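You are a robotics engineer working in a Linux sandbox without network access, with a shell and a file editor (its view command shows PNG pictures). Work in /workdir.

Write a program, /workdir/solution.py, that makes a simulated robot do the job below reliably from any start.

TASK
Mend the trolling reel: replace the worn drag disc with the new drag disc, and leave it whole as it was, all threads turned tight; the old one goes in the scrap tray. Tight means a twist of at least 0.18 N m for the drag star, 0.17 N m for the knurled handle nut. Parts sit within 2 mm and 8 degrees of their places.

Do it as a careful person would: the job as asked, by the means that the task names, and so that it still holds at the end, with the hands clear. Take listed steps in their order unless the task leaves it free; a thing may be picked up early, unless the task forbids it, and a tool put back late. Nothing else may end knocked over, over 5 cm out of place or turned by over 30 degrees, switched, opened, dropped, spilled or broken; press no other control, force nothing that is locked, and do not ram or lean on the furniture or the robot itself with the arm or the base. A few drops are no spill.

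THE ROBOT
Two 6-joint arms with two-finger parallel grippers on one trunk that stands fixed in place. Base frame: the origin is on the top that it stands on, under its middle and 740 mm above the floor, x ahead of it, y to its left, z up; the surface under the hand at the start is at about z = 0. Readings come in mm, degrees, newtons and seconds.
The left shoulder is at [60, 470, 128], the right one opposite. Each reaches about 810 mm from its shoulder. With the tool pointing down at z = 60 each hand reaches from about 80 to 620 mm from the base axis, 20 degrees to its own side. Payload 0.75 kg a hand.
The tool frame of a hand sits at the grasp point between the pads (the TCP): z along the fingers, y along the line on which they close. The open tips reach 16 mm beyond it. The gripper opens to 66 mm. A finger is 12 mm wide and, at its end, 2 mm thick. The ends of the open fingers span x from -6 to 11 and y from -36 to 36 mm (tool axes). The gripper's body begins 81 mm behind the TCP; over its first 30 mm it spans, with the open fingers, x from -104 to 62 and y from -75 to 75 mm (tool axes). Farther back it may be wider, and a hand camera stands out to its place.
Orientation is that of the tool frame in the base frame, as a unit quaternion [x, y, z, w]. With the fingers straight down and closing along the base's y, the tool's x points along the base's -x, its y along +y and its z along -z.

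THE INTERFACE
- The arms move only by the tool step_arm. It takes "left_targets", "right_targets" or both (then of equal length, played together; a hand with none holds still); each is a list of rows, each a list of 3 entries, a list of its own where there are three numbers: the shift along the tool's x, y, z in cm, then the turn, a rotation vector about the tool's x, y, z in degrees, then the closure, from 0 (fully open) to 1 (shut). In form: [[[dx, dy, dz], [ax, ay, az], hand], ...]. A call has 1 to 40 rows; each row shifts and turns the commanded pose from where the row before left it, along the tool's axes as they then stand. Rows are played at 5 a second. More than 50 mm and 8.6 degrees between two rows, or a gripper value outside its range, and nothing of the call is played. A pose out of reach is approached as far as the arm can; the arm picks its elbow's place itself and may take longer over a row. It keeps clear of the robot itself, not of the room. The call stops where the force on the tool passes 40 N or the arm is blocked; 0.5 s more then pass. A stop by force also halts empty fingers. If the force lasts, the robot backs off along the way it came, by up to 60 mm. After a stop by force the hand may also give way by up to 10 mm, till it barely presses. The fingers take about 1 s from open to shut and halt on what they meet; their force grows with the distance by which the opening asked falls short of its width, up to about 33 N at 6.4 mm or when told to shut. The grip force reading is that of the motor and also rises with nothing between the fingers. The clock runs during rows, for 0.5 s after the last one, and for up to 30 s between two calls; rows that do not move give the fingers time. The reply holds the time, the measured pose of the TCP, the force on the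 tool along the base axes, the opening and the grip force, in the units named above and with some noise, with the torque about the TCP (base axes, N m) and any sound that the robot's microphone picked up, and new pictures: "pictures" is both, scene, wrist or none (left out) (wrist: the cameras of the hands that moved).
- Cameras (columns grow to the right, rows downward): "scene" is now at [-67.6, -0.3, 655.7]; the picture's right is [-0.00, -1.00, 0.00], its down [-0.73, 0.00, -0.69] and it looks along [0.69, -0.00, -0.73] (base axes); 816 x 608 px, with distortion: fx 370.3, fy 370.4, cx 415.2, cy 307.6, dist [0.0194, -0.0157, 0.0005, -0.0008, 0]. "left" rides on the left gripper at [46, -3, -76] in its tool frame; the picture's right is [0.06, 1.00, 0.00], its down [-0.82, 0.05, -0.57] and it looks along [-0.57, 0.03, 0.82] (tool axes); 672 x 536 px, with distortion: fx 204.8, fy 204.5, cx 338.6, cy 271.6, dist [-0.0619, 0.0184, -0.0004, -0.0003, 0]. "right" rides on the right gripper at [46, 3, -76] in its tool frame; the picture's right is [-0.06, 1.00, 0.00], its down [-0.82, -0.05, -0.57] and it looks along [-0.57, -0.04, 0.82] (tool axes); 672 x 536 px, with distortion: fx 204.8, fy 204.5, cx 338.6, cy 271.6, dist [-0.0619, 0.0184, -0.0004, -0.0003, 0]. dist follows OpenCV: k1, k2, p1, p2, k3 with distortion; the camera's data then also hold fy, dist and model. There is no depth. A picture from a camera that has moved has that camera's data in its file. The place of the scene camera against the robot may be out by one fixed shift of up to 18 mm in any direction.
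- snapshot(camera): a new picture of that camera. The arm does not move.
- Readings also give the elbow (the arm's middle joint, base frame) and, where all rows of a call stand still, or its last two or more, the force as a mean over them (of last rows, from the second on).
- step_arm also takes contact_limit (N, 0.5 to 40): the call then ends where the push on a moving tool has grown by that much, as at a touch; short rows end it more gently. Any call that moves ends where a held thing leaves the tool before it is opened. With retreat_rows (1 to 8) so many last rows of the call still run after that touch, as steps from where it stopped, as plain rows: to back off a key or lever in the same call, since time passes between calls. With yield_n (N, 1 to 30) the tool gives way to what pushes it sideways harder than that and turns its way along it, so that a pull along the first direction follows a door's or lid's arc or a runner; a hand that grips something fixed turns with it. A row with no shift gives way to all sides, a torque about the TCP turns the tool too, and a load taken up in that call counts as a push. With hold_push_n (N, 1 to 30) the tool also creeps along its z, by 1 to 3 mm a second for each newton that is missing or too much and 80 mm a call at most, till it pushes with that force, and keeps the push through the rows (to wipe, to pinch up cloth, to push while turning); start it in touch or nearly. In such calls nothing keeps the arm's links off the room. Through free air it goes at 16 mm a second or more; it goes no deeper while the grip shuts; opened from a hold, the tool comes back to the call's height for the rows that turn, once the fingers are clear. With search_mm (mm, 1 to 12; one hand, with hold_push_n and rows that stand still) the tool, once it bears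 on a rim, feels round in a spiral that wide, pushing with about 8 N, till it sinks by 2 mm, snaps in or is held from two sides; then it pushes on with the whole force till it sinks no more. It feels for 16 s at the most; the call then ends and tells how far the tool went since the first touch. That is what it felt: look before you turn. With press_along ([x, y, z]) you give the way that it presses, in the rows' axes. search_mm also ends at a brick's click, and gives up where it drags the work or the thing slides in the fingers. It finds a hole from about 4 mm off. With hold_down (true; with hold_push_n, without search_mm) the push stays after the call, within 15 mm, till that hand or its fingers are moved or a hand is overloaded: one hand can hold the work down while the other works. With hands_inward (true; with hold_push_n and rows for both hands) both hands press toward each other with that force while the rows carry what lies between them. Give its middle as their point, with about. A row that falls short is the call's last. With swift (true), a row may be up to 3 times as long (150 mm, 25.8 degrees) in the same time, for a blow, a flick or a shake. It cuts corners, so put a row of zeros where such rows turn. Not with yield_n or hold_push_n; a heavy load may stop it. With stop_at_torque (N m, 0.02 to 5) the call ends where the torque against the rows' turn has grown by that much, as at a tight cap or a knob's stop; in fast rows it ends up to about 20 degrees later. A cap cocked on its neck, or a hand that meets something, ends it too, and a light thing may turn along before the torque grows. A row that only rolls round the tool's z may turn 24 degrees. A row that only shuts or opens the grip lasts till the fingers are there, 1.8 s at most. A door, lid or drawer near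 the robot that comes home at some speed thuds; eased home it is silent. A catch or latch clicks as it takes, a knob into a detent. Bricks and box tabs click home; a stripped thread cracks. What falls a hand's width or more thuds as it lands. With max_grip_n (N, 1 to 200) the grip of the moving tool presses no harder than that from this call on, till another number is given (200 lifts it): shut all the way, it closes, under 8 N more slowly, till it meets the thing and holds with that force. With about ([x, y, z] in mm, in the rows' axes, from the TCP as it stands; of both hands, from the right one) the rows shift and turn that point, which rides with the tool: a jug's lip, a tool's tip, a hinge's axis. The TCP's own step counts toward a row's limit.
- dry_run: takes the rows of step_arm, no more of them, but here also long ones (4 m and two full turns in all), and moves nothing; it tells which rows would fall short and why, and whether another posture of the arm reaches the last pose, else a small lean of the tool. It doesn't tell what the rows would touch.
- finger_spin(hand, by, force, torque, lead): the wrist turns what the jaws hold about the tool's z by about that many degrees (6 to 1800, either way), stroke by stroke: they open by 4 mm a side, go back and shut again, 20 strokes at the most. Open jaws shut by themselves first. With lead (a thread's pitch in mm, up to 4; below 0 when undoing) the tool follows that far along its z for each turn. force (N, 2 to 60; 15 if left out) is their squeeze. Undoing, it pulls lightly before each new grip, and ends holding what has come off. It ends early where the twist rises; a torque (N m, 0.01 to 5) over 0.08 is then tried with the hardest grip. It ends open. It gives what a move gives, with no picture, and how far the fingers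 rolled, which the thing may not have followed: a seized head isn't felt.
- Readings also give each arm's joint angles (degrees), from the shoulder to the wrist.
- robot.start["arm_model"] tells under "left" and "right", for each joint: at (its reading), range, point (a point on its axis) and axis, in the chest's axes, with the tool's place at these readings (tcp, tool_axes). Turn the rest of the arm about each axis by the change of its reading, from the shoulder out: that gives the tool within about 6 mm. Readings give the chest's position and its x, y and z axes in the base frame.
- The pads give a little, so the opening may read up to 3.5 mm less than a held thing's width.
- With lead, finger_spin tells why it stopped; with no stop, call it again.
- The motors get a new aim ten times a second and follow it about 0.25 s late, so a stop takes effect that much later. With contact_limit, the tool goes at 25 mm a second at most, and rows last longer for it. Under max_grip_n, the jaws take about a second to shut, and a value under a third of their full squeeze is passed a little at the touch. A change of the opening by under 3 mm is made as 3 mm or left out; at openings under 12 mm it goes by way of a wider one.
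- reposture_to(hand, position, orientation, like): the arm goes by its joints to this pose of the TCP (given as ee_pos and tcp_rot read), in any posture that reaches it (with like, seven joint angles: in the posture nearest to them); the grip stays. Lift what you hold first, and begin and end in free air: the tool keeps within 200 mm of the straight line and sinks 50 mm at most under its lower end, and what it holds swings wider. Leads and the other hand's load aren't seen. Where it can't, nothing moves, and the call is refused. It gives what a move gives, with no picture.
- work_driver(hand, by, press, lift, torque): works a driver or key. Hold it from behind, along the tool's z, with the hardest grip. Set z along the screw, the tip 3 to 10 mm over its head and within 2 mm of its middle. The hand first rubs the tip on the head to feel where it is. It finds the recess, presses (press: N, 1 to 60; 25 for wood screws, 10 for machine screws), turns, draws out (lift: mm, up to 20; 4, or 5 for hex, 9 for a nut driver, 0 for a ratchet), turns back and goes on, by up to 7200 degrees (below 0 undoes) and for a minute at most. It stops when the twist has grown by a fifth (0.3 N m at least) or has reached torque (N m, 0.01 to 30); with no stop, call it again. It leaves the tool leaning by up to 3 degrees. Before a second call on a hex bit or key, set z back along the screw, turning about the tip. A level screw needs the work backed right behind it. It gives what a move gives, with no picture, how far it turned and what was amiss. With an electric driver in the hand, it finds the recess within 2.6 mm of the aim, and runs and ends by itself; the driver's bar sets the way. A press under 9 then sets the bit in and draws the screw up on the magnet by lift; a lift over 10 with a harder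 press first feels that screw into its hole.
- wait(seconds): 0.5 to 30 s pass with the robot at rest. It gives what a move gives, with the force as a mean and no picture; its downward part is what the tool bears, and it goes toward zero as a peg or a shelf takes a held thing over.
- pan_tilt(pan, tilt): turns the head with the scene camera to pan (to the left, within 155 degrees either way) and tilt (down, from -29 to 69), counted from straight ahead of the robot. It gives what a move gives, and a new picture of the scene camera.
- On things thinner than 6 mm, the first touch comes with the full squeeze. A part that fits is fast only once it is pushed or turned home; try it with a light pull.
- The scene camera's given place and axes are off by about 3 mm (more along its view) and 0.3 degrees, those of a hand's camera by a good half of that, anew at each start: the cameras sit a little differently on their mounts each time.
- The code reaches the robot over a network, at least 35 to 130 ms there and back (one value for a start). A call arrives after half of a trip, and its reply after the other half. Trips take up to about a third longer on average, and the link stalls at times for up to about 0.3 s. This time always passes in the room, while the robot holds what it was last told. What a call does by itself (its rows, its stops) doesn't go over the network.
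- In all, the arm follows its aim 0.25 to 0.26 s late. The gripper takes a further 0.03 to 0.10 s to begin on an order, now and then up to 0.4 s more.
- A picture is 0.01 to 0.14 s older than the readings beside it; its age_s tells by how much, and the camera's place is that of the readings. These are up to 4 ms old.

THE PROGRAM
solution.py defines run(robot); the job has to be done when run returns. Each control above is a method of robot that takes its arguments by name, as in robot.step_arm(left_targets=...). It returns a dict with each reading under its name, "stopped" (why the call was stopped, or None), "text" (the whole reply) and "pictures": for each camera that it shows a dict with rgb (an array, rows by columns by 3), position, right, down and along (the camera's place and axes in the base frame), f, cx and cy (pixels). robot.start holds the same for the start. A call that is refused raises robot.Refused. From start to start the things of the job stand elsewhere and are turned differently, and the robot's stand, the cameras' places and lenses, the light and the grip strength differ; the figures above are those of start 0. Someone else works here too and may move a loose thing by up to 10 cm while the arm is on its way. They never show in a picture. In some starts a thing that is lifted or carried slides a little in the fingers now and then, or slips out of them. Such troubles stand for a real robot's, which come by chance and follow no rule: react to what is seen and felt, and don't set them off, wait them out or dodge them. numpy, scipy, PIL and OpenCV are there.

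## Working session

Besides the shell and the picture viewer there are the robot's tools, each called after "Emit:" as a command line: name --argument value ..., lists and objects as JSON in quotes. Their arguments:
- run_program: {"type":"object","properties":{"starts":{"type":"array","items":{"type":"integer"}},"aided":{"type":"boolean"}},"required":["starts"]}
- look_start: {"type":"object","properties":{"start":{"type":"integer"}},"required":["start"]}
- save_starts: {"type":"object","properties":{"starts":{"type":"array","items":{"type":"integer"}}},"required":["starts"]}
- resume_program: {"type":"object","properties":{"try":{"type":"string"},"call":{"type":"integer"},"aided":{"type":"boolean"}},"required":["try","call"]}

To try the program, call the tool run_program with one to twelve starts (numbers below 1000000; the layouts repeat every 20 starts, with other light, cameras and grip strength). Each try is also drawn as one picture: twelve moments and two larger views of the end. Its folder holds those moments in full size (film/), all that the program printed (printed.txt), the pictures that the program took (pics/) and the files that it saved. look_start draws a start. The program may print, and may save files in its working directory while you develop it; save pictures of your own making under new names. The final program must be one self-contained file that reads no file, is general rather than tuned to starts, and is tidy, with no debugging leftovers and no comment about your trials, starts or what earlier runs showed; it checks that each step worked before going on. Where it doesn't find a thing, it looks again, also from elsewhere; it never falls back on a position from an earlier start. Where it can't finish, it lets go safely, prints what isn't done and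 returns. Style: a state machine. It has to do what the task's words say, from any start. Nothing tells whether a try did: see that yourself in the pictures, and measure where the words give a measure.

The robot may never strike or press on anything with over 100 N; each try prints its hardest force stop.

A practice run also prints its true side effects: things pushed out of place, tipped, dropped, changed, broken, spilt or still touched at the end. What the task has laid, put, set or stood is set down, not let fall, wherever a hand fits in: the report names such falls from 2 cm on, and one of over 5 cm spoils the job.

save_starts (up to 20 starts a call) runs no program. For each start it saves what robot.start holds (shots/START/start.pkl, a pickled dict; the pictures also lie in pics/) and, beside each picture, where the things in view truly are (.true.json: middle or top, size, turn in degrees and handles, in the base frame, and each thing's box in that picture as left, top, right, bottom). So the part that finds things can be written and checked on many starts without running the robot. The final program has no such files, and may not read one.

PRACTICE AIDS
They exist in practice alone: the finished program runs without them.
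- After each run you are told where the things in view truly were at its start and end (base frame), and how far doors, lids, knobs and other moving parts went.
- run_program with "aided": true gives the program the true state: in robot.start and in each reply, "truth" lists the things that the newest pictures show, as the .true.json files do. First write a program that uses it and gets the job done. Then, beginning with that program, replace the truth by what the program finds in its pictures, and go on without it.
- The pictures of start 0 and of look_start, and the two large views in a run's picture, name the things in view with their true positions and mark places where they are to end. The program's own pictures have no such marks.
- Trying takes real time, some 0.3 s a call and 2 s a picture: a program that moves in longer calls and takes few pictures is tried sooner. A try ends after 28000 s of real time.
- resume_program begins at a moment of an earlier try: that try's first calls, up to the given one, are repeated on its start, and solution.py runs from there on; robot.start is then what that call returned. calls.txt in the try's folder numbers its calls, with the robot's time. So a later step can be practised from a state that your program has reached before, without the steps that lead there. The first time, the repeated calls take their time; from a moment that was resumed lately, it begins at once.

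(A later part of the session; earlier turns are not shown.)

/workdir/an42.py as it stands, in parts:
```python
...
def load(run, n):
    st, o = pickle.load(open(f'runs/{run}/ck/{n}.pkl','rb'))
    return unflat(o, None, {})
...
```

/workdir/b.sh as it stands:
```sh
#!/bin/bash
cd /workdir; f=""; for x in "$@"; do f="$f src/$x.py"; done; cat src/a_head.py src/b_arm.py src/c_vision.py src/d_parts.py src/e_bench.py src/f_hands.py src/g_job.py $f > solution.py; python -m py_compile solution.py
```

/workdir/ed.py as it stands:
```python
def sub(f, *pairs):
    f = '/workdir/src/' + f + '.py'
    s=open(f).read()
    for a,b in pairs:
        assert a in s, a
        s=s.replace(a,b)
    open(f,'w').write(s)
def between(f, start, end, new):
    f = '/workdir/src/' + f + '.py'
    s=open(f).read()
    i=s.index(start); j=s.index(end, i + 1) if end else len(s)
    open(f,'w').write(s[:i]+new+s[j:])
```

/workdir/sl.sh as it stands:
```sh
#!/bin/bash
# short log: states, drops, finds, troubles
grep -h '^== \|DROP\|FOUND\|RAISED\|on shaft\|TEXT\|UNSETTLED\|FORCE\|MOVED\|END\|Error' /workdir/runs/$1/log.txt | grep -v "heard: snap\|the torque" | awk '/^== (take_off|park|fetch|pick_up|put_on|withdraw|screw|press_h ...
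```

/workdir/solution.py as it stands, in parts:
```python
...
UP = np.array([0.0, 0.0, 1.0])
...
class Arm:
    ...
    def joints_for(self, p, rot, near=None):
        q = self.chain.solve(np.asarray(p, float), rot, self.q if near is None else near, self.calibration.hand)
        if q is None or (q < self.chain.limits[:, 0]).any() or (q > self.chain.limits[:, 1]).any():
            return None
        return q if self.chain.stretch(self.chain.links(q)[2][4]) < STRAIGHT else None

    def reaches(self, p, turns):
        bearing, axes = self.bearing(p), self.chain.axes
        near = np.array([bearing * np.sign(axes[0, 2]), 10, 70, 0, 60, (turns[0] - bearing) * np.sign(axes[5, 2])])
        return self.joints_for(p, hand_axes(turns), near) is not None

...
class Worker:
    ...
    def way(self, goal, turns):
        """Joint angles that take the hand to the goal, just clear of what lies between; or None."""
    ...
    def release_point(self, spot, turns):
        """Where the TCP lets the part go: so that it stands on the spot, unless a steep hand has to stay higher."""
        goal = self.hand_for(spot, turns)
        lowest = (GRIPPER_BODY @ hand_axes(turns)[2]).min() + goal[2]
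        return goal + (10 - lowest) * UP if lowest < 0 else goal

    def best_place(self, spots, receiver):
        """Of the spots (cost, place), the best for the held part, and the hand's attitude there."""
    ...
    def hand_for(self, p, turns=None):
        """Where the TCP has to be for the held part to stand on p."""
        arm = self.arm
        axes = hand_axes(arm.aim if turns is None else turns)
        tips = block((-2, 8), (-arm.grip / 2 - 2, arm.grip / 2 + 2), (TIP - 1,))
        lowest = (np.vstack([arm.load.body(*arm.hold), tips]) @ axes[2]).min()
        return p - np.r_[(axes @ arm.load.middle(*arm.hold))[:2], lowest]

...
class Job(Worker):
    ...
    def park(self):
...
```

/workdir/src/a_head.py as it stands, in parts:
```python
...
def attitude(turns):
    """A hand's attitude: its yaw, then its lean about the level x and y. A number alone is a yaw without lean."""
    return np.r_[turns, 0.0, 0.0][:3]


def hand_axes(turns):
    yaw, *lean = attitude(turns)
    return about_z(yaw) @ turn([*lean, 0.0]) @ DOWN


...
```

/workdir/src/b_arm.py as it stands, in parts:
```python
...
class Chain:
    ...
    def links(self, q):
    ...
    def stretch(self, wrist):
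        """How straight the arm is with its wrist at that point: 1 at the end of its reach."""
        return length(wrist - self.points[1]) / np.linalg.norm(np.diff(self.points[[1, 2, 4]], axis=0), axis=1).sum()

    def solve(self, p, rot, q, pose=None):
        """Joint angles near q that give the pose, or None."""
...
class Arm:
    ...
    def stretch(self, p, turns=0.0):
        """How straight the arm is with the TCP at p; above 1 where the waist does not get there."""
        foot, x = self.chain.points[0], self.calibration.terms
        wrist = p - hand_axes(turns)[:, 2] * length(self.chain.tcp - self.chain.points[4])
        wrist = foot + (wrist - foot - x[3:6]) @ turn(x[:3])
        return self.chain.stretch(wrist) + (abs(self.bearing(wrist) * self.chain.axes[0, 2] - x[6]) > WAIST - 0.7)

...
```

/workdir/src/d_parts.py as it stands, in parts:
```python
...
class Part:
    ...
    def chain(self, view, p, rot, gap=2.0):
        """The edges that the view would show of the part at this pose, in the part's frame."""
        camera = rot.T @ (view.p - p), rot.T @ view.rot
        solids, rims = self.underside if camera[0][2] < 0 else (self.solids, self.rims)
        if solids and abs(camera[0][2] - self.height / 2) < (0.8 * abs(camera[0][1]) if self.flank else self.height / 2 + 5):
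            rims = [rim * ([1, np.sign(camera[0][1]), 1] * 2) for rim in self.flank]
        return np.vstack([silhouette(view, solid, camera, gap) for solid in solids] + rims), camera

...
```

```bash
cd /workdir; cat src/b_arm.py
```

```text
# ---------------------------------------------------------------- the arm

JOINTS = [0, 1, 3, 4, 5, 6]
WAIST = 75.0
EASY_REACH, FULL_REACH, STRAIGHT = 0.96, 0.984, 0.99
LEAST_RADIUS = 170.0
MOST_ROWS = 40


class Chain:
    """The arm's nominal geometry."""

    def __init__(self, start, side):
        model = start["arm_model"][side]
        chest = np.array(start["chest position"])
        chest[:2] = np.where(abs(chest[:2]) < 1, 0, chest[:2])
        self.home = np.array(model["at"])[JOINTS]
        self.limits = np.array(model["range"])[JOINTS] + [3, -3]
        self.limits[0] = np.clip(self.limits[0], -WAIST, WAIST)
        self.points = np.array(model["point"])[JOINTS] + chest
        axes = np.array(model["axis"])[JOINTS]
        self.axes = axes / np.linalg.norm(axes, axis=1)[:, None]
        self.tcp = np.array(model["tcp"]) + chest
        self.tool = square_up(np.array(model["tool_axes"]).T)

    def links(self, q):
        turns = turn(self.axes * (q - self.home)[:, None])
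        rot, shift = np.eye(3), np.zeros(3)
        points, axes = np.empty((6, 3)), np.empty((6, 3))
        for i in range(6):
            points[i], axes[i] = rot @ self.points[i] + shift, rot @ self.axes[i]
            rot = rot @ turns[i]
            shift = points[i] - rot @ self.points[i]
        return rot @ self.tcp + shift, rot @ self.tool, points, axes

    def pose(self, q):
        return self.links(q)[:2]

    def jacobian(self, q):
        p, _, points, axes = self.links(q)
        return np.vstack([np.cross(axes, p - points).T * np.pi / 180, axes.T])

    def weight(self, q):
        """Gravity's torque on shoulder and elbow, about a usual value."""
        p, _, points, axes = self.links(q)
        middles = np.array([0.35 * points[1] + 0.65 * points[2], (points[2] + points[4]) / 2, (points[4] + p) / 2])
        loads = np.outer([7.8e-3, 7.4e-3, 7.1e-3], -UP)
        return np.array([np.cross(middles - points[1], loads).sum(0) @ axes[1] - 5.5,
                         np.cross(middles[1:] - points[2], loads[1:]).sum(0) @ axes[2] - 3.4])

    def stretch(self, wrist):
        """How straight the arm is with its wrist at that point: 1 at the end of its reach."""
        return length(wrist - self.points[1]) / np.linalg.norm(np.diff(self.points[[1, 2, 4]], axis=0), axis=1).sum()

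    def solve(self, p, rot, q, pose=None):
        """Joint angles near q that give the pose, or None."""
        q = np.array(q, float)
        for _ in range(40):
            p_now, rot_now = (pose or self.pose)(q)
            error = np.r_[p - p_now, angles(rot @ rot_now.T)]
            if abs(error).max() < 0.01:
                return q
            step = np.linalg.lstsq(self.jacobian(q), error, rcond=1e-6)[0]
            q += step * min(1.0, 15.0 / abs(step).max())
        return None


class Calibration:
    """Where hand and camera truly are for given joint readings, learnt from views of the reel and from touch.

    Terms: turn and shift of the arm's foot, joint offsets, joint gains, sag of shoulder and elbow,
    shift and turn of the camera on its mount, and how far red and wood spread in its pictures.
    """

    SPREAD = np.r_[0.8, 0.8, 2.0, 15, 15, 3, 2.5, 1.0, 1.0, 2.5, 2.5, 3.0, [0.4] * 6, 0.15, 0.2,
                   [1.8] * 3, [0.2] * 3, 0.4, 0.4]
    UNMODELLED = np.array([0.3, 0.3, 0.4, 0.08, 0.08, 0.06])

    def __init__(self, chain, mount):
        self.chain, self.mount = chain, mount
        self.terms = np.r_[np.zeros(len(self.SPREAD) - 2), -0.3, -0.3]
        self.prior, self.spread = self.terms.copy(), self.SPREAD.copy()
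        self.views, self.touches, self.shifts = [], [], []
        self.anchors, self.weights = np.zeros((0, 3)), np.zeros((0, 6))

    def _hand(self, q):
        x = self.terms
        true_q = q + x[6:12] + x[12:18] * (q - self.chain.home) / 57.3
        true_q[1:3] += x[18:20] * self.chain.weight(q)
        p, rot = self.chain.pose(true_q)
        foot, lean = self.chain.points[0], turn(x[:3])
        return foot + x[3:6] + lean @ (p - foot), lean @ rot

    def _kernel(self, a, b):
        return np.exp(-((a[:, None] - b[None]) ** 2).sum(-1) / (2 * 90.0 ** 2))

    def hand(self, q):
        p, rot = self._hand(q)
        rest = self._kernel(p[None], self.anchors)[0] @ self.weights
        return p + rest[:3], turn(rest[3:]) @ rot

    def mounted(self):
        return self.mount[0] + self.terms[20:23], turn(self.terms[23:26]) @ self.mount[1]

    def camera(self, q):
        p, rot = self.hand(q)
        offset, tilt = self.mounted()
        return p + rot @ offset, rot @ tilt

    def add_fingers(self, view, width):
        """Take in where a picture shows the open fingers, which tells how the camera sits."""
        shift = camera_shift(view, self.mount, width)
        if shift is not None:
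            self.shifts.append(shift)
            self.prior[20:23] = self.terms[20:23] = np.median(self.shifts, axis=0)
            self.spread[20:23] = 0.3, 0.25, 0.9

    def add_view(self, q, camera_p, camera_rot, covariance, spill):
        """Take in a camera pose; covariance is that of the hand's shift and turn, spill their change with the colours'."""
        rot = camera_rot @ self.mount[1].T
        offset = rot @ self.mount[0]
        optics = np.hstack([np.vstack([rot, np.zeros((3, 3))]), np.vstack([lever(-offset) @ rot, rot]), -spill])
        twins = [i for i, view in enumerate(self.views) if abs(view[0] - q).max() < 4]
        if len(twins) > 1:
            del self.views[twins[0]]
        self.views = self.views[-45:] + [(q.copy(), camera_p - offset, rot, covariance, optics)]
        self._update()

    def add_touch(self, q, height):
        """Take in the TCP's true height."""
        p, rot = self.hand(q)
        self.touches.append((q.copy(), np.r_[p[:2], height], rot, np.diag([50, 50, 0.15, 20, 20, 20]) ** 2, np.zeros((6, 8))))
        self._update()

    def _update(self):
        sights = self.touches + self.views
        n = len(sights)
        self.anchors = np.array([self._hand(sight[0])[0] for sight in sights])
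        field = np.kron(self._kernel(self.anchors, self.anchors), np.diag(self.UNMODELLED ** 2))
        trust = np.ones(n)
        for _ in range(2 if n < 4 else 1):
            misses, slopes = zip(*(self._linearise(*sight) for sight in sights))
            slope = np.vstack(slopes)
            gap = np.concatenate(misses) + slope @ (self.terms - self.prior)
            for _ in range(4):
                total = field + (slope * self.spread ** 2) @ slope.T
                for i, sight in enumerate(sights):
                    total[6 * i:6 * i + 6, 6 * i:6 * i + 6] += sight[3] / trust[i]
                alpha = np.linalg.solve(total, gap)
                scores = np.array([a @ sight[3] @ a / t ** 2 for a, sight, t in zip(alpha.reshape(n, 6), sights, trust)])
                trust = np.minimum(1.0, 10.0 / np.maximum(scores, 1e-6))
            self.terms = self.prior + self.spread ** 2 * (slope.T @ alpha)
        self.weights = alpha.reshape(n, 6) * self.UNMODELLED ** 2

    def _linearise(self, q, seen_p, seen_rot, _, optics):
        p, rot = self._hand(q)
        jac = self.chain.jacobian(q + self.terms[6:12])
        miss = np.r_[seen_p - p, angles(seen_rot @ rot.T)] - optics @ self.terms[20:]
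        return miss, np.hstack([np.vstack([lever(p - self.chain.points[0]), np.eye(3)]), np.eye(6, 3),
                                jac, jac * (q - self.chain.home) / 57.3, jac[:, 1:3] * self.chain.weight(q), optics])


class Friction:
    """Per joint: reading = command + bias + sag * load - slack * direction, learnt as the arm moves."""

    def __init__(self):
        self.x = np.array([[0, 0.22, 0], [0.45, 0.58, 0.2], [0, 0.47, 0], [0, 0.3, 0], [0, 0.2, 0], [0, 0.36, 0]])
        self.cov = np.array([np.diag([0.3, 0.08, 0.06]) ** 2 for _ in range(6)])
        self.cov[[0, 3, 4, 5], 2, 2] = 0

    @staticmethod
    def _rows(load, direction):
        return np.c_[np.ones(6), -direction, [0, load[0], load[1], 0, 0, 0]]

    def lag(self, load, direction):
        return (self._rows(load, direction) * self.x).sum(1)

    def learn(self, load, direction, lag, moved):
        rows = self._rows(load, direction)
        for j in range(6):
            self.cov[j, 0, 0] += 0.03 ** 2
            surprise = lag[j] - rows[j] @ self.x[j]
            if moved[j] or surprise * direction[j] < 0:
                gain = self.cov[j] @ rows[j] / (rows[j] @ self.cov[j] @ rows[j] + 0.1 ** 2)
                self.x[j] += gain * surprise
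                self.cov[j] -= np.outer(gain, rows[j] @ self.cov[j])
        self.x[:, 1] = np.clip(self.x[:, 1], 0.05, 1.2)

    def doubt(self):
        self.cov[:, 0, 0] += 0.4 ** 2


class Arm:
    """One arm, moved by true poses of its TCP."""

    def __init__(self, robot, side):
        self.robot, self.side = robot, side
        self.chain = Chain(robot.start, side)
        self.friction = Friction()
        self.closure = 1 - robot.start[side + "_gripper_width"] / FULL_OPENING
        self.closure = min(1.0, max(0.0, self.closure))
        self.load = self.hold = None
        self.grip, self.calibrated = 0.0, False
        self.idle_twists, self.sounds = [], []
        self.read(robot.start)
        self.command = self.q.copy()
        self.heading = np.zeros(6)
        p, rot = self.chain.pose(self.q)
        picture = robot.start["pictures"].get(side) or robot.snapshot(camera=side)["pictures"][side]
        view = View(picture)
        self.calibration = Calibration(self.chain, (rot.T @ (view.p - p), rot.T @ view.rot))
        self.aim = attitude(self.yaw())

    def read(self, reply):
        self.reply = reply
        rough = np.array(reply[self.side + "_joint angles"])[JOINTS]
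        p, rot = self.chain.pose(rough)
        read_rot = Rotation.from_quat(reply[self.side + "_tcp_rot"]).as_matrix()
        error = np.r_[np.array(reply[self.side + "_ee_pos"]) - p, angles(read_rot @ rot.T), np.zeros(6)]
        scale = np.r_[[10.0] * 3, [20.0] * 3, [25.0] * 6]
        system = np.vstack([self.chain.jacobian(rough), np.eye(6)]) * scale[:, None]
        self.q = rough + np.linalg.lstsq(system, error * scale, rcond=None)[0]
        self.width = reply[self.side + "_gripper_width"]
        self.force = np.array(reply.get(self.side + "_mean force", reply[self.side + "_wrist_force"]))
        self.twist = float(np.array(reply[self.side + "_moment"]) @ read_rot[:, 2])

    def pose(self):
        return self.calibration.hand(self.q)

    def position(self):
        return self.pose()[0]

    def attitude(self):
        """The hand's attitude. Its yaw is not wrapped: it follows the wrist's roll through its whole range."""
        _, _, points, axes = self.chain.links(self.q)
        rough = self.bearing(points[4]) + self.q[5] * np.sign(axes[5, 2])
        rot = self.pose()[1] @ DOWN
        _, _, z, w = Rotation.from_matrix(rot).as_quat()
        yaw = rough + wrap(np.degrees(2 * np.arctan2(z, w)) - rough)
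        return np.r_[yaw, angles(about_z(-yaw) @ rot)[:2]]

    def yaw(self):
        return float(self.attitude()[0])

    def bearing(self, p):
        reach = p - self.chain.points[0]
        return float(np.degrees(np.arctan2(reach[1], reach[0])))

    def radius(self, p):
        return length((p - self.chain.points[0]) * FLAT)

    def stretch(self, p, turns=0.0):
        """How straight the arm is with the TCP at p; above 1 where the waist does not get there."""
        foot, x = self.chain.points[0], self.calibration.terms
        wrist = p - hand_axes(turns)[:, 2] * length(self.chain.tcp - self.chain.points[4])
        wrist = foot + (wrist - foot - x[3:6]) @ turn(x[:3])
        return self.chain.stretch(wrist) + (abs(self.bearing(wrist) * self.chain.axes[0, 2] - x[6]) > WAIST - 0.7)

    def within_reach(self, p, turns=0.0, stretch=FULL_REACH):
        """The point itself, or one near it at its height that the hand gets to."""
        p = p + (p - self.chain.points[0]) * FLAT * max(0.0, LEAST_RADIUS / self.radius(p) - 1)
        for _ in range(60):
            excess = self.stretch(p, turns) - stretch
            if excess <= 0:
                break
            toward = (self.chain.points[0] - p) * FLAT
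            if abs(self.bearing(p)) > WAIST - 6 or excess > 0.4:
                toward = np.array([1.0, np.sign(toward[1]), 0.0])
            p += 4 * toward / length(toward)
        return p

    def yaw_range(self, p):
        """The least and the greatest yaw that the wrist's roll allows with the hand at p."""
        return self.bearing(p) - 160.0, self.bearing(p) + 160.0

    def joints_for(self, p, rot, near=None):
        q = self.chain.solve(np.asarray(p, float), rot, self.q if near is None else near, self.calibration.hand)
        if q is None or (q < self.chain.limits[:, 0]).any() or (q > self.chain.limits[:, 1]).any():
            return None
        return q if self.chain.stretch(self.chain.links(q)[2][4]) < STRAIGHT else None

    def reaches(self, p, turns):
        bearing, axes = self.bearing(p), self.chain.axes
        near = np.array([bearing * np.sign(axes[0, 2]), 10, 70, 0, 60, (turns[0] - bearing) * np.sign(axes[5, 2])])
        return self.joints_for(p, hand_axes(turns), near) is not None

    def rebase(self):
        """After a call that moved the command by itself: take it to lie where the arm is."""
        self.heading = np.zeros(6)
        self.command = self.q - self.friction.lag(self.chain.weight(self.q), self.heading)
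        self.friction.doubt()

    def play(self, commands, still=0, **options):
        """Run joint commands as rows of step_arm; tells whether all were run to the end."""
        rows = []
        for command in commands:
            (p0, rot0), (p1, rot1) = self.chain.pose(self.command), self.chain.pose(command)
            swing = angles(rot0.T @ rot1)
            n = int(max(1, np.ceil(length(p1 - p0) / 48), np.ceil(length(swing) / 8.4)))
            for i in range(n):
                shift = (rot0 @ turn(swing * i / n)).T @ (p1 - p0) / n
                rows.append([(shift / 10).tolist(), (swing / n).tolist(), self.closure])
            self.command = command
        rows += [[[0, 0, 0], [0, 0, 0], self.closure]] * still
        while rows:
            batch, rows = rows[:MOST_ROWS], rows[MOST_ROWS:]
            if not self.step(batch, **options):
                return False
        return True

    def step(self, rows, **options):
        try:
            self.read(self.robot.step_arm(**{self.side + "_targets": rows}, **options))
        except self.robot.Refused:
            self.rebase()
            raise
        self.sounds += [line for line in self.reply["text"].splitlines() if line.startswith("heard")]
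        done = not (self.reply["stopped"] or any("out of reach" in key for key in self.reply))
        if not done:
            self.rebase()
        if self.load and self.width < self.grip - 4:
            raise Trouble("the %s has slipped" % self.load.name)
        return done

    def line(self, poses, speed=150.0):
        """Joint angles, one set a row, along straight lines through poses given as position and attitude."""
        last, q, path = np.r_[self.position(), self.attitude()], self.q, []
        for pose in poses:
            n = int(max(1, np.ceil(length((pose - last)[:3]) * 5 / speed), np.ceil(length((pose - last)[3:]) / 8.4)))
            for between in np.linspace(last, pose, n + 1)[1:]:
                q = self.joints_for(between[:3], hand_axes(between[3:]), q)
                if q is None:
                    return None
                path.append(q)
            last = pose
        return path

    def follow(self, path, free=True, still=1, **options):
        before, last, commands = self.q, self.q, []
        for q in path:
            self.heading = np.where(abs(q - last) > 0.02, np.sign(q - last), self.heading * (last is not before))
            commands.append(q - self.friction.lag(self.chain.weight(q), self.heading))
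            last = q
        heading = self.heading
        done = self.play(commands, still, **options)
        if done and free:
            recent = path[-4] if len(path) > 3 else before
            moved = ((self.q - recent) * heading > 0.12) & ((path[-1] - recent) * heading > 0)
            self.friction.learn(self.chain.weight(self.q), heading, self.q - self.command, moved)
        return done

    def move(self, p, turns=None, speed=60.0, **options):
        """Go straight to p; the attitude stays the one last aimed at, unless another is given."""
        self.aim = self.aim if turns is None else attitude(turns)
        path = self.line([np.r_[p, self.aim]], speed)
        if path is None:
            raise Trouble("a pose is out of the %s arm's reach" % self.side)
        return self.follow(path, **options)

    def lift(self, rise, **options):
        return self.move(self.within_reach(self.position() + rise * UP, self.aim), **options)

    def settle(self, p, within=0.4, tries=4, height=1.0):
        """Close in on a pose in free air; the last bit is made up by the waist and the wrist."""
        rot = hand_axes(self.aim)
        for _ in range(tries):
            p_now, rot_now = self.pose()
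            error = np.r_[p - p_now, angles(rot @ rot_now.T)]
            if length(error[:2]) < within and abs(error[2]) < height and length(error[3:5]) < 0.8 and abs(error[5]) < 1:
                return True
            scale = np.array([10, 10, 2.5 / height, 4, 4, 2])
            system = np.vstack([self.chain.jacobian(self.q) * scale[:, None], np.diag([0.5, 5, 4, 3, 0.5, 0.5])])
            step = np.linalg.lstsq(system, np.r_[error * scale, np.zeros(6)], rcond=None)[0]
            if not self.follow([self.q + np.where(abs(step) > 0.025, step, 0)]):
                break
        return False

    def roll(self, degrees, rise=0.0, step=23.0, still=0, **options):
        """Turn the hand about the middle of its pads (above zero: anticlockwise from above) while it rises."""
        n = int(np.clip(np.ceil(abs(degrees) / step), 1, MOST_ROWS - still))
        rows = [[[0, 0, -rise / n / 10], [0, 0, -degrees / n], self.closure]] * n
        rows += [[[0, 0, 0], [0, 0, 0], self.closure]] * still
        p, rot = self.chain.pose(self.command)
        turned = rot @ about_z(-degrees)
        near = self.command + np.r_[np.zeros(5), degrees * np.sign(self.chain.links(self.q)[3][5, 2])]
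        self.command = self.chain.solve(p - rot[:, 2] * rise + (rot - turned)[:, 0] * PAD, turned, near)
        done = self.step(rows, about=[PAD, 0, 0], **options)
        self.aim = attitude(self.yaw())
        if not self.load and abs(degrees) > 90:
            self.idle_twists.append(abs(self.twist))
        return done

    def set_opening(self, width, **options):
        self.closure = float(np.clip(1 - width / FULL_OPENING, 0, 1))
        self.play([], still=2, **options)

    def still_holds(self):
        """Let the fingers finish closing, and see whether there is anything between them."""
        self.grip = 0.0
        self.play([], still=4)
        self.grip, self.load = self.width, self.load if self.width > 3 else None
        return self.load is not None

    def held(self):
        """The pose of the part in the fingers."""
        p, rot = self.pose()
        return p + rot @ self.hold[0], rot @ self.hold[1]

    def picture(self):
        reply = self.robot.snapshot(camera=self.side)
        view = View(reply["pictures"][self.side])
        view.p, view.rot = self.calibration.camera(self.q)
        hide_fingers(view, self.calibration.mounted(), self.width)
        return view
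```

```bash
cd /workdir; cat an42.py; ls runs/064_start375 | head -20; ls runs/064_start375 | wc -l
```

```text
import pickle, numpy as np, sys
src = ''.join(open(f'src/{n}.py').read() for n in ('a_head','b_arm','c_vision','d_parts','e_bench','f_hands','g_job'))
dbg = open('src/z_debug.py').read()
exec(src)
PARTS = {p.name: p for p in list(globals().values()) if isinstance(p, Part)}
exec(dbg[dbg.index('def unflat'):dbg.index("STATE = ''")])
np.set_printoptions(precision=1, suppress=True, linewidth=200)
def load(run, n):
    st, o = pickle.load(open(f'runs/{run}/ck/{n}.pkl','rb'))
    return unflat(o, None, {})
if __name__ == '__main__':
    job = load('047_start300', 329)
    s = pickle.load(open('shots/0/start.pkl','rb'))
    print(s['arm_model']['left']['range'])
    spot = np.array([148.,-5,3])
    for arm in job.arms:
        print(arm.side, arm.chain.points[0], arm.calibration.terms[:7], arm.bearing(spot))
        print(' within', arm.within_reach(spot*FLAT+63*UP, stretch=.97))
        for yaw in range(-180,180,45):
            g = arm.within_reach(spot*FLAT+63*UP, stretch=.97)*FLAT-15*about_z(yaw)[:,0]
            print('  ', yaw, job.bench.least_height(hand_shape(66), g, yaw, 35, 0), job.bench.least_height(hand_shape(66), g, yaw, 14, 0))
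        job.arm = arm
        print(' stance', job.stance(arm, WORN, spot*FLAT, np.eye(3)))
    for x in range(170,431,40):
        print(x, [['%.3f'%a.stretch(np.array([x,y,30.])) for a in job.arms] for y in (-30,0,30)])
calls.txt
ck
film
film.png
log.txt
pics
printed.txt
shots.pkl
solution.py
9
```

```bash
cd /workdir; cat > an44.py <<'EOF'
from an42 import *
import os
print(sorted(int(f[:-4]) for f in os.listdir('runs/064_start375/ck') if 820 < int(f[:-4]) < 850))
for n in (829, 832, 836, 839, 847):
    try: job = load('064_start375', n)
    except Exception as e: print(n, e); continue
    a = job.arm
    print(n, 'q', a.q, 'cmd', a.command, 'att', a.attitude(), 'stretch', a.chain.stretch(a.chain.links(a.q)[2][4]))
print(a.chain.limits)
job = load('064_start375', 832); a = job.arm
for z in (70, 50, 30, 15):
    q = a.chain.solve(np.array([335., 368, z]), hand_axes([-17, -0.6, -44]), a.q, a.calibration.hand)
    print(z, q, a.chain.links(q)[2][[2, 4]])
EOF
python an44.py
```

```text
[829, 832, 833, 836, 837, 839, 840, 847]
829 q [ 27.8  -3.3 129.7  -1.4  51.6  10.2] cmd [ 27.9  -3.4 128.6  -1.5  51.1   9.8] att [-17.   -0.1  -0.3] stretch 0.5114692193403123
832 q [ 17.4 -20.4 156.7  13.8   2.7 -14.2] cmd [ 17.5 -19.5 156.   17.1   1.7 -17.9] att [-16.3  -1.7 -39.4] stretch 0.29664244398523065
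836 q [ 13.8 -21.  157.7  38.8   1.7 -42.6] cmd [ 14.1 -19.6 156.6  39.    0.3 -42.4] att [-16.5  -0.1 -40.7] stretch 0.28818817191298735
839 q [ 16.8 -24.1 155.5  33.6   3.1 -34.9] cmd [ 18.  -23.4 153.5   0.9   1.9  -1.2] att [-17.4  -2.2 -44.5] stretch 0.30661005009611303
847 q [   9.9   -7.1  160.   140.6   16.7 -149.4] cmd [  11.    -6.5  159.2  145.5   16.1 -152.7] att [-19.4  -5.  -42.5] stretch 0.26921172785636266
[[ -75.   75.]
 [-101.   67.]
 [   5.  175.]
 [-172.  172.]
 [-102.  123.]
 [-172.  172.]]Traceback (most recent call last):
  File "/workdir/an44.py", line 13, in <module>
    print(z, q, a.chain.links(q)[2][[2, 4]])
                ~~~~~~~~~~~~~^^^
  File "<string>", line 104, in links
TypeError: unsupported operand type(s) for -: 'NoneType' and 'float'
```

```bash
cd /workdir; cat > e29.py <<'EOF'
from ed import *
sub('b_arm',
    ("""    def reaches(self, p, turns):
        bearing""", """    def reaches(self, p, turns):
        \"\"\"Whether the hand gets to the pose with some bend left in its wrist.\"\"\"
        bearing"""),
    ("        return self.joints_for(p, hand_axes(turns), near) is not None\n",
     "        q = self.joints_for(p, hand_axes(turns), near)\n        return q is not None and abs(q[4]) > 12\n"))
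EOF
python e29.py; cat > an45.py <<'EOF'
from an42 import *
job = load('064_start375', 829); a = job.arm
import time; t = time.time()
def fake(spots, receiver):
    spot, turns = job.best_place(spots, receiver); print(spot, turns, time.time() - t)
    g = job.release_point(spot, turns)
    bearing, axes = a.bearing(g), a.chain.axes
    near = np.array([bearing * np.sign(axes[0, 2]), 10, 70, 0, 60, (turns[0] - bearing) * np.sign(axes[5, 2])])
    print(a.joints_for(g, hand_axes(turns), near), job.way(job.hand_for(spot + 55 * UP, turns), turns)[-1])
job.set_aside = fake
job.park()
EOF
python an45.py; cp -r src keep/src_e29; ./b.sh; cp solution.py keep/solution_e29.py; ./b.sh z_debug
```

```text
[354. 432.   0.] [-37.   -0.6 -44. ] 1.4789414405822754
[  -5.7  -10.   159.7   97.    27.2 -133.8] [ -5.6 -24.2 155.1  64.4  29.8 -96.4]
```

Emit:
run_program --starts '[378,379,380,381,382,383,384,385,386,387,388,389]'

```text
start 378: the program ran to its end; ended at 1050 s after 720 calls; force stops 0; side effects: none; picture: runs/065_start378/film.png
truly, at the start (base frame, mm): new drag disc middle [278.0, -32.0, 19.0], turned -102.0 degrees; drag spring stack middle [300.0, 100.0, 118.0], turned -90.0 degrees; crank handle middle [300.0, 100.0, 160.0], turned -90.0 degrees; gear cover middle [300.0, 100.0, 99.0], turned -90.0 degrees; drag star middle [300.0, 100.0, 138.0], turned -90.0 degrees; knurled handle nut middle [300.0, 100.0, 160.0], turned -90.0 degrees; scrap tray top [388.0, -68.0, 4.0], turned 97.0 degrees; white stand middle [278.0, -32.0, 8.0], turned -102.0 degrees; leaflet middle [635.0, 95.0, 133.0], turned -110.0 degrees; scrap tray middle [388.0, -68.0, 11.0], turned 97.0 degrees
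truly, at the end (base frame, mm): drag spring stack middle [300.0, 100.0, 118.0], turned -81.0 degrees; crank handle middle [300.0, 100.0, 160.0], turned -90.0 degrees; gear cover middle [300.0, 100.0, 99.0], turned -91.0 degrees; drag star middle [300.0, 100.0, 138.0], turned -24.0 degrees; knurled handle nut middle [300.0, 100.0, 160.0], turned -36.0 degrees; worn drag disc middle [390.0, -65.0, 7.0], turned -90.0 degrees; scrap tray top [388.0, -68.0, 4.0], turned 97.0 degrees
The new drag disc is fitted, the threads are tight and the worn disc lies in the scrap tray.

start 379: the program ran to its end; ended at 1020 s after 737 calls; force stops 0; side effects: none; picture: runs/065_start379/film.png
truly, at the start (base frame, mm): new drag disc middle [244.0, -148.0, 19.0], turned -88.0 degrees; drag spring stack middle [300.0, 50.0, 118.0], turned -90.0 degrees; crank handle middle [300.0, 50.0, 160.0], turned -90.0 degrees; gear cover middle [300.0, 50.0, 99.0], turned -90.0 degrees; drag star middle [300.0, 50.0, 138.0], turned -90.0 degrees; knurled handle nut middle [300.0, 50.0, 160.0], turned -90.0 degrees; scrap tray top [324.0, -261.0, 4.0], turned -114.0 degrees; white stand middle [244.0, -148.0, 8.0], turned -88.0 degrees; scrap tray middle [324.0, -261.0, 11.0], turned -114.0 degrees; leaflet middle [615.0, -48.0, 133.0], turned -87.0 degrees
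truly, at the end (base frame, mm): drag spring stack middle [300.0, 50.0, 118.0], turned -91.0 degrees; crank handle middle [300.0, 50.0, 160.0], turned -90.0 degrees; gear cover middle [300.0, 50.0, 99.0], turned -90.0 degrees; drag star middle [300.0, 50.0, 138.0], turned -30.0 degrees; knurled handle nut middle [300.0, 50.0, 160.0], turned -34.0 degrees; worn drag disc middle [325.0, -258.0, 7.0], turned -70.0 degrees; scrap tray top [324.0, -261.0, 4.0], turned -114.0 degrees; scrap tray middle [324.0, -261.0, 11.0], turned -114.0 degrees; white stand middle [244.0, -148.0, 8.0], turned -88.0 degrees
The new drag disc is fitted, the threads are tight and the worn disc lies in the scrap tray.

start 380: the program ran to its end; ended at 1049 s after 756 calls; force stops 0; side effects: none; picture: runs/065_start380/film.png
truly, at the start (base frame, mm): new drag disc middle [262.0, 64.0, 19.0], turned -88.0 degrees; drag spring stack middle [300.0, 200.0, 118.0], turned -90.0 degrees; crank handle middle [300.0, 200.0, 160.0], turned -90.0 degrees; gear cover middle [300.0, 200.0, 99.0], turned -90.0 degrees; drag star middle [300.0, 200.0, 138.0], turned -90.0 degrees; knurled handle nut middle [300.0, 200.0, 160.0], turned -90.0 degrees; scrap tray top [372.0, -72.0, 4.0], turned -106.0 degrees
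truly, at the end (base frame, mm): drag spring stack middle [300.0, 200.0, 118.0], turned -62.0 degrees; crank handle middle [300.0, 200.0, 160.0], turned -90.0 degrees; gear cover middle [300.0, 200.0, 99.0], turned -91.0 degrees; drag star middle [300.0, 200.0, 138.0], turned -8.0 degrees; knurled handle nut middle [300.0, 200.0, 160.0], turned -110.0 degrees; worn drag disc middle [373.0, -73.0, 7.0], turned -112.0 degrees; scrap tray top [373.0, -72.0, 4.0], turned -106.0 degrees; leaflet middle [613.0, 183.0, 133.0], turned -98.0 degrees
The new drag disc is fitted, the threads are tight and the worn disc lies in the scrap tray.

start 381: the program ran to its end; ended at 1087 s after 785 calls; force stops 0; side effects: none; picture: runs/065_start381/film.png
truly, at the start (base frame, mm): new drag disc middle [205.0, -83.0, 19.0], turned -85.0 degrees; drag spring stack middle [250.0, 50.0, 118.0], turned -90.0 degrees; crank handle middle [250.0, 50.0, 160.0], turned -90.0 degrees; gear cover middle [250.0, 50.0, 99.0], turned -90.0 degrees; drag star middle [250.0, 50.0, 138.0], turned -90.0 degrees; knurled handle nut middle [250.0, 50.0, 160.0], turned -90.0 degrees; scrap tray top [196.0, -238.0, 4.0], turned -97.0 degrees; white stand middle [205.0, -83.0, 8.0], turned -85.0 degrees; scrap tray middle [196.0, -238.0, 11.0], turned -97.0 degrees; leaflet middle [593.0, 63.0, 133.0], turned -107.0 degrees
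truly, at the end (base frame, mm): drag spring stack middle [250.0, 50.0, 118.0], turned -89.0 degrees; crank handle middle [250.0, 50.0, 160.0], turned -91.0 degrees; gear cover middle [250.0, 50.0, 99.0], turned -99.0 degrees; drag star middle [250.0, 50.0, 138.0], turned -29.0 degrees; knurled handle nut middle [250.0, 50.0, 160.0], turned -38.0 degrees; worn drag disc middle [199.0, -236.0, 7.0], turned -50.0 degrees; scrap tray top [196.0, -238.0, 4.0], turned -97.0 degrees; scrap tray middle [196.0, -238.0, 11.0], turned -97.0 degrees
The new drag disc is fitted, the threads are tight and the worn disc lies in the scrap tray.

start 382: the program ran to its end; ended at 1139 s after 772 calls; force stops 0; side effects: none; picture: runs/065_start382/film.png
truly, at the start (base frame, mm): new drag disc middle [161.0, -95.0, 19.0], turned -74.0 degrees; drag spring stack middle [200.0, 100.0, 118.0], turned -90.0 degrees; spacer sleeve middle [200.0, 100.0, 128.0], turned -90.0 degrees; crank handle middle [200.0, 100.0, 160.0], turned -90.0 degrees; gear cover middle [200.0, 100.0, 99.0], turned -90.0 degrees; drag star middle [200.0, 100.0, 138.0], turned -90.0 degrees; knurled handle nut middle [200.0, 100.0, 160.0], turned -90.0 degrees; scrap tray top [328.0, -52.0, 4.0], turned -64.0 degrees; leaflet middle [568.0, 118.0, 133.0], turned -106.0 degrees; reel grease tub middle [620.0, -420.0, 23.0], turned -90.0 degrees
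truly, at the end (base frame, mm): drag spring stack middle [200.0, 100.0, 118.0], turned -90.0 degrees; crank handle middle [200.0, 100.0, 160.0], turned -90.0 degrees; gear cover middle [200.0, 100.0, 99.0], turned -91.0 degrees; drag star middle [200.0, 100.0, 138.0], turned -36.0 degrees; knurled handle nut middle [200.0, 100.0, 160.0], turned -35.0 degrees; worn drag disc middle [330.0, -52.0, 7.0], turned -91.0 degrees; scrap tray top [328.0, -51.0, 4.0], turned -64.0 degrees; reel grease tub middle [620.0, -420.0, 23.0], turned -90.0 degrees; fishing line spool middle [640.0, 600.0, 43.0], turned -90.0 degrees
The new drag disc is fitted, the threads are tight and the worn disc lies in the scrap tray.

start 383: the program ran to its end; ended at 1080 s after 718 calls; force stops 0; side effects: none; picture: runs/065_start383/film.png
truly, at the start (base frame, mm): new drag disc middle [231.0, 86.0, 19.0], turned -90.0 degrees; drag spring stack middle [300.0, 200.0, 118.0], turned -90.0 degrees; crank handle middle [300.0, 200.0, 160.0], turned -90.0 degrees; gear cover middle [300.0, 200.0, 99.0], turned -90.0 degrees; drag star middle [300.0, 200.0, 138.0], turned -90.0 degrees; knurled handle nut middle [300.0, 200.0, 160.0], turned -90.0 degrees; scrap tray top [318.0, -80.0, 4.0], turned -115.0 degrees; leaflet middle [561.0, 134.0, 133.0], turned -99.0 degrees
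truly, at the end (base frame, mm): drag spring stack middle [300.0, 200.0, 118.0], turned -90.0 degrees; crank handle middle [300.0, 200.0, 160.0], turned -91.0 degrees; gear cover middle [300.0, 200.0, 99.0], turned -90.0 degrees; drag star middle [300.0, 200.0, 138.0], turned -17.0 degrees; knurled handle nut middle [300.0, 200.0, 160.0], turned -33.0 degrees; worn drag disc middle [318.0, -80.0, 7.0], turned -71.0 degrees; scrap tray top [318.0, -80.0, 4.0], turned -115.0 degrees; leaflet middle [561.0, 134.0, 133.0], turned -99.0 degrees
The new drag disc is fitted, the threads are tight and the worn disc lies in the scrap tray.

start 384: the program ran to its end; ended at 1149 s after 792 calls; force stops 0; side effects: none; picture: runs/065_start384/film.png
truly, at the start (base frame, mm): new drag disc middle [356.0, -13.0, 19.0], turned -66.0 degrees; drag spring stack middle [300.0, 150.0, 118.0], turned -90.0 degrees; crank handle middle [300.0, 150.0, 160.0], turned -90.0 degrees; gear cover middle [300.0, 150.0, 99.0], turned -90.0 degrees; drag star middle [300.0, 150.0, 138.0], turned -90.0 degrees; knurled handle nut middle [300.0, 150.0, 160.0], turned -90.0 degrees; scrap tray top [367.0, -166.0, 4.0], turned -61.0 degrees; leaflet middle [535.0, 182.0, 133.0], turned -90.0 degrees; white stand middle [356.0, -13.0, 8.0], turned -66.0 degrees; scrap tray middle [367.0, -166.0, 11.0], turned -61.0 degrees
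truly, at the end (base frame, mm): drag spring stack middle [300.0, 150.0, 118.0], turned -91.0 degrees; crank handle middle [300.0, 150.0, 160.0], turned -90.0 degrees; gear cover middle [300.0, 150.0, 99.0], turned -82.0 degrees; drag star middle [300.0, 150.0, 138.0], turned -14.0 degrees; knurled handle nut middle [300.0, 150.0, 160.0], turned -12.0 degrees; worn drag disc middle [371.0, -164.0, 7.0], turned -111.0 degrees; scrap tray top [367.0, -166.0, 4.0], turned -61.0 degrees; leaflet middle [535.0, 182.0, 133.0], turned -90.0 degrees; scrap tray middle [367.0, -166.0, 11.0], turned -61.0 degrees
The new drag disc is fitted, the threads are tight and the worn disc lies in the scrap tray.

start 385: the program ran to its end; ended at 1102 s after 755 calls; force stops 0; side effects: none; picture: runs/065_start385/film.png
truly, at the start (base frame, mm): new drag disc middle [327.0, -55.0, 19.0], turned -87.0 degrees; drag spring stack middle [250.0, 100.0, 118.0], turned -90.0 degrees; crank handle middle [250.0, 100.0, 160.0], turned -90.0 degrees; gear cover middle [250.0, 100.0, 99.0], turned -90.0 degrees; drag star middle [250.0, 100.0, 138.0], turned -90.0 degrees; knurled handle nut middle [250.0, 100.0, 160.0], turned -90.0 degrees; scrap tray top [248.0, -180.0, 4.0], turned -109.0 degrees; leaflet middle [514.0, 129.0, 133.0], turned -81.0 degrees; white stand middle [327.0, -55.0, 8.0], turned -87.0 degrees; scrap tray middle [248.0, -180.0, 11.0], turned -109.0 degrees
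truly, at the end (base frame, mm): drag spring stack middle [250.0, 100.0, 118.0], turned -90.0 degrees; crank handle middle [250.0, 100.0, 160.0], turned -90.0 degrees; gear cover middle [250.0, 100.0, 99.0], turned -90.0 degrees; drag star middle [250.0, 100.0, 138.0], turned 35.0 degrees; knurled handle nut middle [250.0, 100.0, 160.0], turned -47.0 degrees; worn drag disc middle [250.0, -182.0, 7.0], turned -71.0 degrees; scrap tray top [248.0, -180.0, 4.0], turned -109.0 degrees; scrap tray middle [248.0, -180.0, 11.0], turned -109.0 degrees; leaflet middle [514.0, 129.0, 133.0], turned -81.0 degrees; reel grease tub middle [670.0, -420.0, 23.0], turned -90.0 degrees
The new drag disc is fitted, the threads are tight and the worn disc lies in the scrap tray.

start 386: the program ran to its end; ended at 1228 s after 872 calls; force stops 0; side effects: none; picture: runs/065_start386/film.png
truly, at the start (base frame, mm): new drag disc middle [270.0, -13.0, 19.0], turned -78.0 degrees; drag spring stack middle [300.0, 150.0, 118.0], turned -90.0 degrees; crank handle middle [300.0, 150.0, 160.0], turned -90.0 degrees; gear cover middle [300.0, 150.0, 99.0], turned -90.0 degrees; drag star middle [300.0, 150.0, 138.0], turned -90.0 degrees; knurled handle nut middle [300.0, 150.0, 160.0], turned -90.0 degrees; scrap tray top [236.0, -127.0, 4.0], turned -106.0 degrees; white stand middle [270.0, -13.0, 8.0], turned -78.0 degrees; leaflet middle [609.0, 182.0, 133.0], turned -84.0 degrees
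truly, at the end (base frame, mm): drag spring stack middle [300.0, 150.0, 118.0], turned -90.0 degrees; crank handle middle [300.0, 150.0, 160.0], turned -90.0 degrees; gear cover middle [300.0, 150.0, 99.0], turned -90.0 degrees; drag star middle [300.0, 150.0, 138.0], turned -136.0 degrees; knurled handle nut middle [300.0, 150.0, 160.0], turned -39.0 degrees; worn drag disc middle [237.0, -130.0, 7.0], turned -70.0 degrees; scrap tray top [236.0, -127.0, 4.0], turned -106.0 degrees; scrap tray middle [236.0, -127.0, 11.0], turned -106.0 degrees; leaflet middle [609.0, 182.0, 133.0], turned -84.0 degrees
The new drag disc is fitted, the threads are tight and the worn disc lies in the scrap tray.

start 387: the program ran to its end; ended at 999 s after 692 calls; force stops 0; side effects: none; picture: runs/065_start387/film.png
truly, at the start (base frame, mm): new drag disc middle [366.0, 26.0, 19.0], turned -116.0 degrees; drag spring stack middle [300.0, 200.0, 118.0], turned -90.0 degrees; crank handle middle [300.0, 200.0, 160.0], turned -90.0 degrees; gear cover middle [300.0, 200.0, 99.0], turned -90.0 degrees; drag star middle [300.0, 200.0, 138.0], turned -90.0 degrees; knurled handle nut middle [300.0, 200.0, 160.0], turned -90.0 degrees; scrap tray top [417.0, -96.0, 4.0], turned -61.0 degrees; leaflet middle [637.0, 228.0, 133.0], turned -75.0 degrees
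truly, at the end (base frame, mm): drag spring stack middle [300.0, 200.0, 118.0], turned -77.0 degrees; crank handle middle [300.0, 200.0, 160.0], turned -90.0 degrees; gear cover middle [300.0, 200.0, 99.0], turned -90.0 degrees; drag star middle [300.0, 200.0, 138.0], turned -13.0 degrees; knurled handle nut middle [300.0, 200.0, 160.0], turned -43.0 degrees; worn drag disc middle [419.0, -97.0, 7.0], turned -110.0 degrees; scrap tray top [417.0, -97.0, 4.0], turned -61.0 degrees; leaflet middle [637.0, 228.0, 133.0], turned -75.0 degrees
The new drag disc is fitted, the threads are tight and the worn disc lies in the scrap tray.

start 388: the program ran to its end; ended at 1054 s after 740 calls; force stops 0; side effects: none; picture: runs/065_start388/film.png
truly, at the start (base frame, mm): new drag disc middle [228.0, -31.0, 19.0], turned -102.0 degrees; drag spring stack middle [300.0, 150.0, 118.0], turned -90.0 degrees; crank handle middle [300.0, 150.0, 160.0], turned -90.0 degrees; gear cover middle [300.0, 150.0, 99.0], turned -90.0 degrees; drag star middle [300.0, 150.0, 138.0], turned -90.0 degrees; knurled handle nut middle [300.0, 150.0, 160.0], turned -90.0 degrees; scrap tray top [390.0, -96.0, 4.0], turned -71.0 degrees; leaflet middle [579.0, 279.0, 133.0], turned -84.0 degrees; white stand middle [228.0, -31.0, 8.0], turned -102.0 degrees
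truly, at the end (base frame, mm): drag spring stack middle [300.0, 150.0, 118.0], turned -91.0 degrees; crank handle middle [300.0, 150.0, 160.0], turned -90.0 degrees; gear cover middle [300.0, 150.0, 99.0], turned -90.0 degrees; drag star middle [300.0, 150.0, 138.0], turned -12.0 degrees; knurled handle nut middle [300.0, 150.0, 160.0], turned -89.0 degrees; worn drag disc middle [391.0, -97.0, 7.0], turned -71.0 degrees; scrap tray top [390.0, -96.0, 4.0], turned -71.0 degrees; leaflet middle [579.0, 279.0, 133.0], turned -84.0 degrees
The new drag disc is fitted, the threads are tight and the worn disc lies in the scrap tray.

start 389: the program ran to its end; ended at 1112 s after 770 calls; force stops 0; side effects: none; picture: runs/065_start389/film.png
truly, at the start (base frame, mm): new drag disc middle [264.0, -45.0, 19.0], turned -76.0 degrees; drag spring stack middle [300.0, 150.0, 118.0], turned -90.0 degrees; crank handle middle [300.0, 150.0, 160.0], turned -90.0 degrees; gear cover middle [300.0, 150.0, 99.0], turned -90.0 degrees; drag star middle [300.0, 150.0, 138.0], turned -90.0 degrees; knurled handle nut middle [300.0, 150.0, 160.0], turned -90.0 degrees; scrap tray top [294.0, -149.0, 4.0], turned -90.0 degrees; white stand middle [264.0, -45.0, 8.0], turned -76.0 degrees
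truly, at the end (base frame, mm): drag spring stack middle [300.0, 150.0, 118.0], turned -76.0 degrees; crank handle middle [300.0, 150.0, 160.0], turned -91.0 degrees; gear cover middle [300.0, 150.0, 99.0], turned -89.0 degrees; drag star middle [300.0, 150.0, 138.0], turned -20.0 degrees; knurled handle nut middle [300.0, 150.0, 160.0], turned -89.0 degrees; worn drag disc middle [295.0, -148.0, 7.0], turned -89.0 degrees; scrap tray top [294.0, -149.0, 4.0], turned -90.0 degrees; scrap tray middle [294.0, -149.0, 11.0], turned -90.0 degrees
The new drag disc is fitted, the threads are tight and the worn disc lies in the scrap tray.
```

```bash
cd /workdir; for d in runs/065_start*; do b=$(basename $d); echo "--- $b $(grep END $d/log.txt)"; ./sl.sh $b 170 | grep 'RAISED\|FOUND' | head -12; done; grep -h -i "tight" runs/065_start386/log.txt | cut -c1-250
```

```text
--- 065_start378 END call 720 t 1049.8
  RAISED Trouble('the spring stack is not where it was') p [392.9 261.5  31.9] lean [-0.5  0.2] yaw -0.1 w 38.9 f [1.1 0.5 4.3] tw 0.01
  FOUND 0.00 [462.9 220.9   0. ] tilt 0 yaw 1 
--- 065_start379 END call 737 t 1020.2
--- 065_start380 END call 756 t 1049.2
--- 065_start381 END call 785 t 1087.3
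--- 065_start382 END call 772 t 1139.2
  RAISED Trouble('the worn disc is not where it was') p [223.9 -50.3  28.7] lean [ 0.2 -0.1] yaw 0.8 w 52.1 f [0.2 0.5 4. ] tw 0.08
  FOUND 0.00 [178.3  -1.8   0. ] tilt 0 yaw 1 
  FOUND 0.00 [334.3 -53.    4. ] tilt 0 yaw -2 
  RAISED Trouble('the crank does not go down the shaft') p [202.1  96.5 168.2] lean [ 0.2 -0.5] yaw -90.3 w 18.0 f [ 1.  -4.1 12.8] tw -0.03
--- 065_start383 END call 718 t 1079.7
--- 065_start384 END call 792 t 1148.7
  RAISED Trouble('the handle nut has slipped') p [330.7 286.6 182.9] lean [0.3 0.1] yaw 107.7 w 0.0 f [ 1.1 -0.3  0.4] tw 0.06 STOP
  FOUND 0.00 [311.7 258.6   0. ] tilt 0 yaw -1 
  RAISED Trouble('the spacer sleeve is not where it was') p [307.8 313.   82.7] lean [-0.3  0.3] yaw 0.2 w 32.8 f [ 3.9 -2.7  2.4] tw -0.07
  FOUND 0.00 [224.8 353.4   0. ] tilt 0 yaw -0 
--- 065_start385 END call 755 t 1101.6
  RAISED Trouble('the drag star is not where it was') p [244.4 256.1  34.3] lean [0.1 0. ] yaw 94.3 w 65.7 f [ 0.  -0.2  4.3] tw 0.05
  FOUND 0.00 [251.1 322.3   0. ] tilt 0 yaw 37 
--- 065_start386 END call 872 t 1227.6
  RAISED Trouble('the pressure plate has slipped') p [413.2 281.5  57.4] lean [-0.4  0. ] yaw -80.1 w 0.0 f [-1.   1.4 -0.1] tw -0.01 STOP
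  FOUND 0.00 [411.2 285.1   0. ] tilt 0 yaw -0 
  RAISED Trouble('the drag star has slipped') p [327.4 309.4  77.3] lean [-0.3 -0.1] yaw 105.1 w 0.0 f [ 1.4 -0.1  1.6] tw 0.06 STOP
  FOUND 0.00 [336.2 358.6   7. ] tilt 0 yaw 55 
  RAISED Trouble('the fingers do not close on the drag star') p [341.5 360.9  27.4] lean [-0.9  0.1] yaw 54.4 w 65.9 f [ 0.8 -1.1 -0. ] tw -0.05
  FOUND 0.00 [321.  372.7   0. ] tilt 0 yaw 52 
  RAISED Trouble('the drag star has slipped') p [295.1 219.6 188.5] lean [-0.2 -0.2] yaw 72.9 w 0.0 f [ 1.  -0.6  1.7] tw 0.03 STOP
  FOUND 0.00 [291.1 375.9   0. ] tilt 0 yaw 21 
  RAISED Trouble('the drag star has slipped') p [288.4 299.9  85.3] lean [-0.3 -0.1] yaw 51.6 w 0.0 f [ 0.2 -0.2 -0.5] tw 0.04 STOP
  FOUND 0.00 [285.4 324.3   0. ] tilt 0 yaw 43 
  RAISED Trouble('the crank does not go down the shaft') p [285.7 149.9 167.5] lean [ 0.6 -0.6] yaw -89.6 w 17.9 f [0.  1.2 6.5] tw -0.08
--- 065_start387 END call 692 t 998.8
--- 065_start388 END call 740 t 1053.5
  RAISED Trouble('the crank does not go down the shaft') p [304.5 159.  168.2] lean [ 0.3 -0.4] yaw -91.1 w 17.8 f [-0.4  0.8  7.8] tw 0.01
--- 065_start389 END call 770 t 1111.9
```

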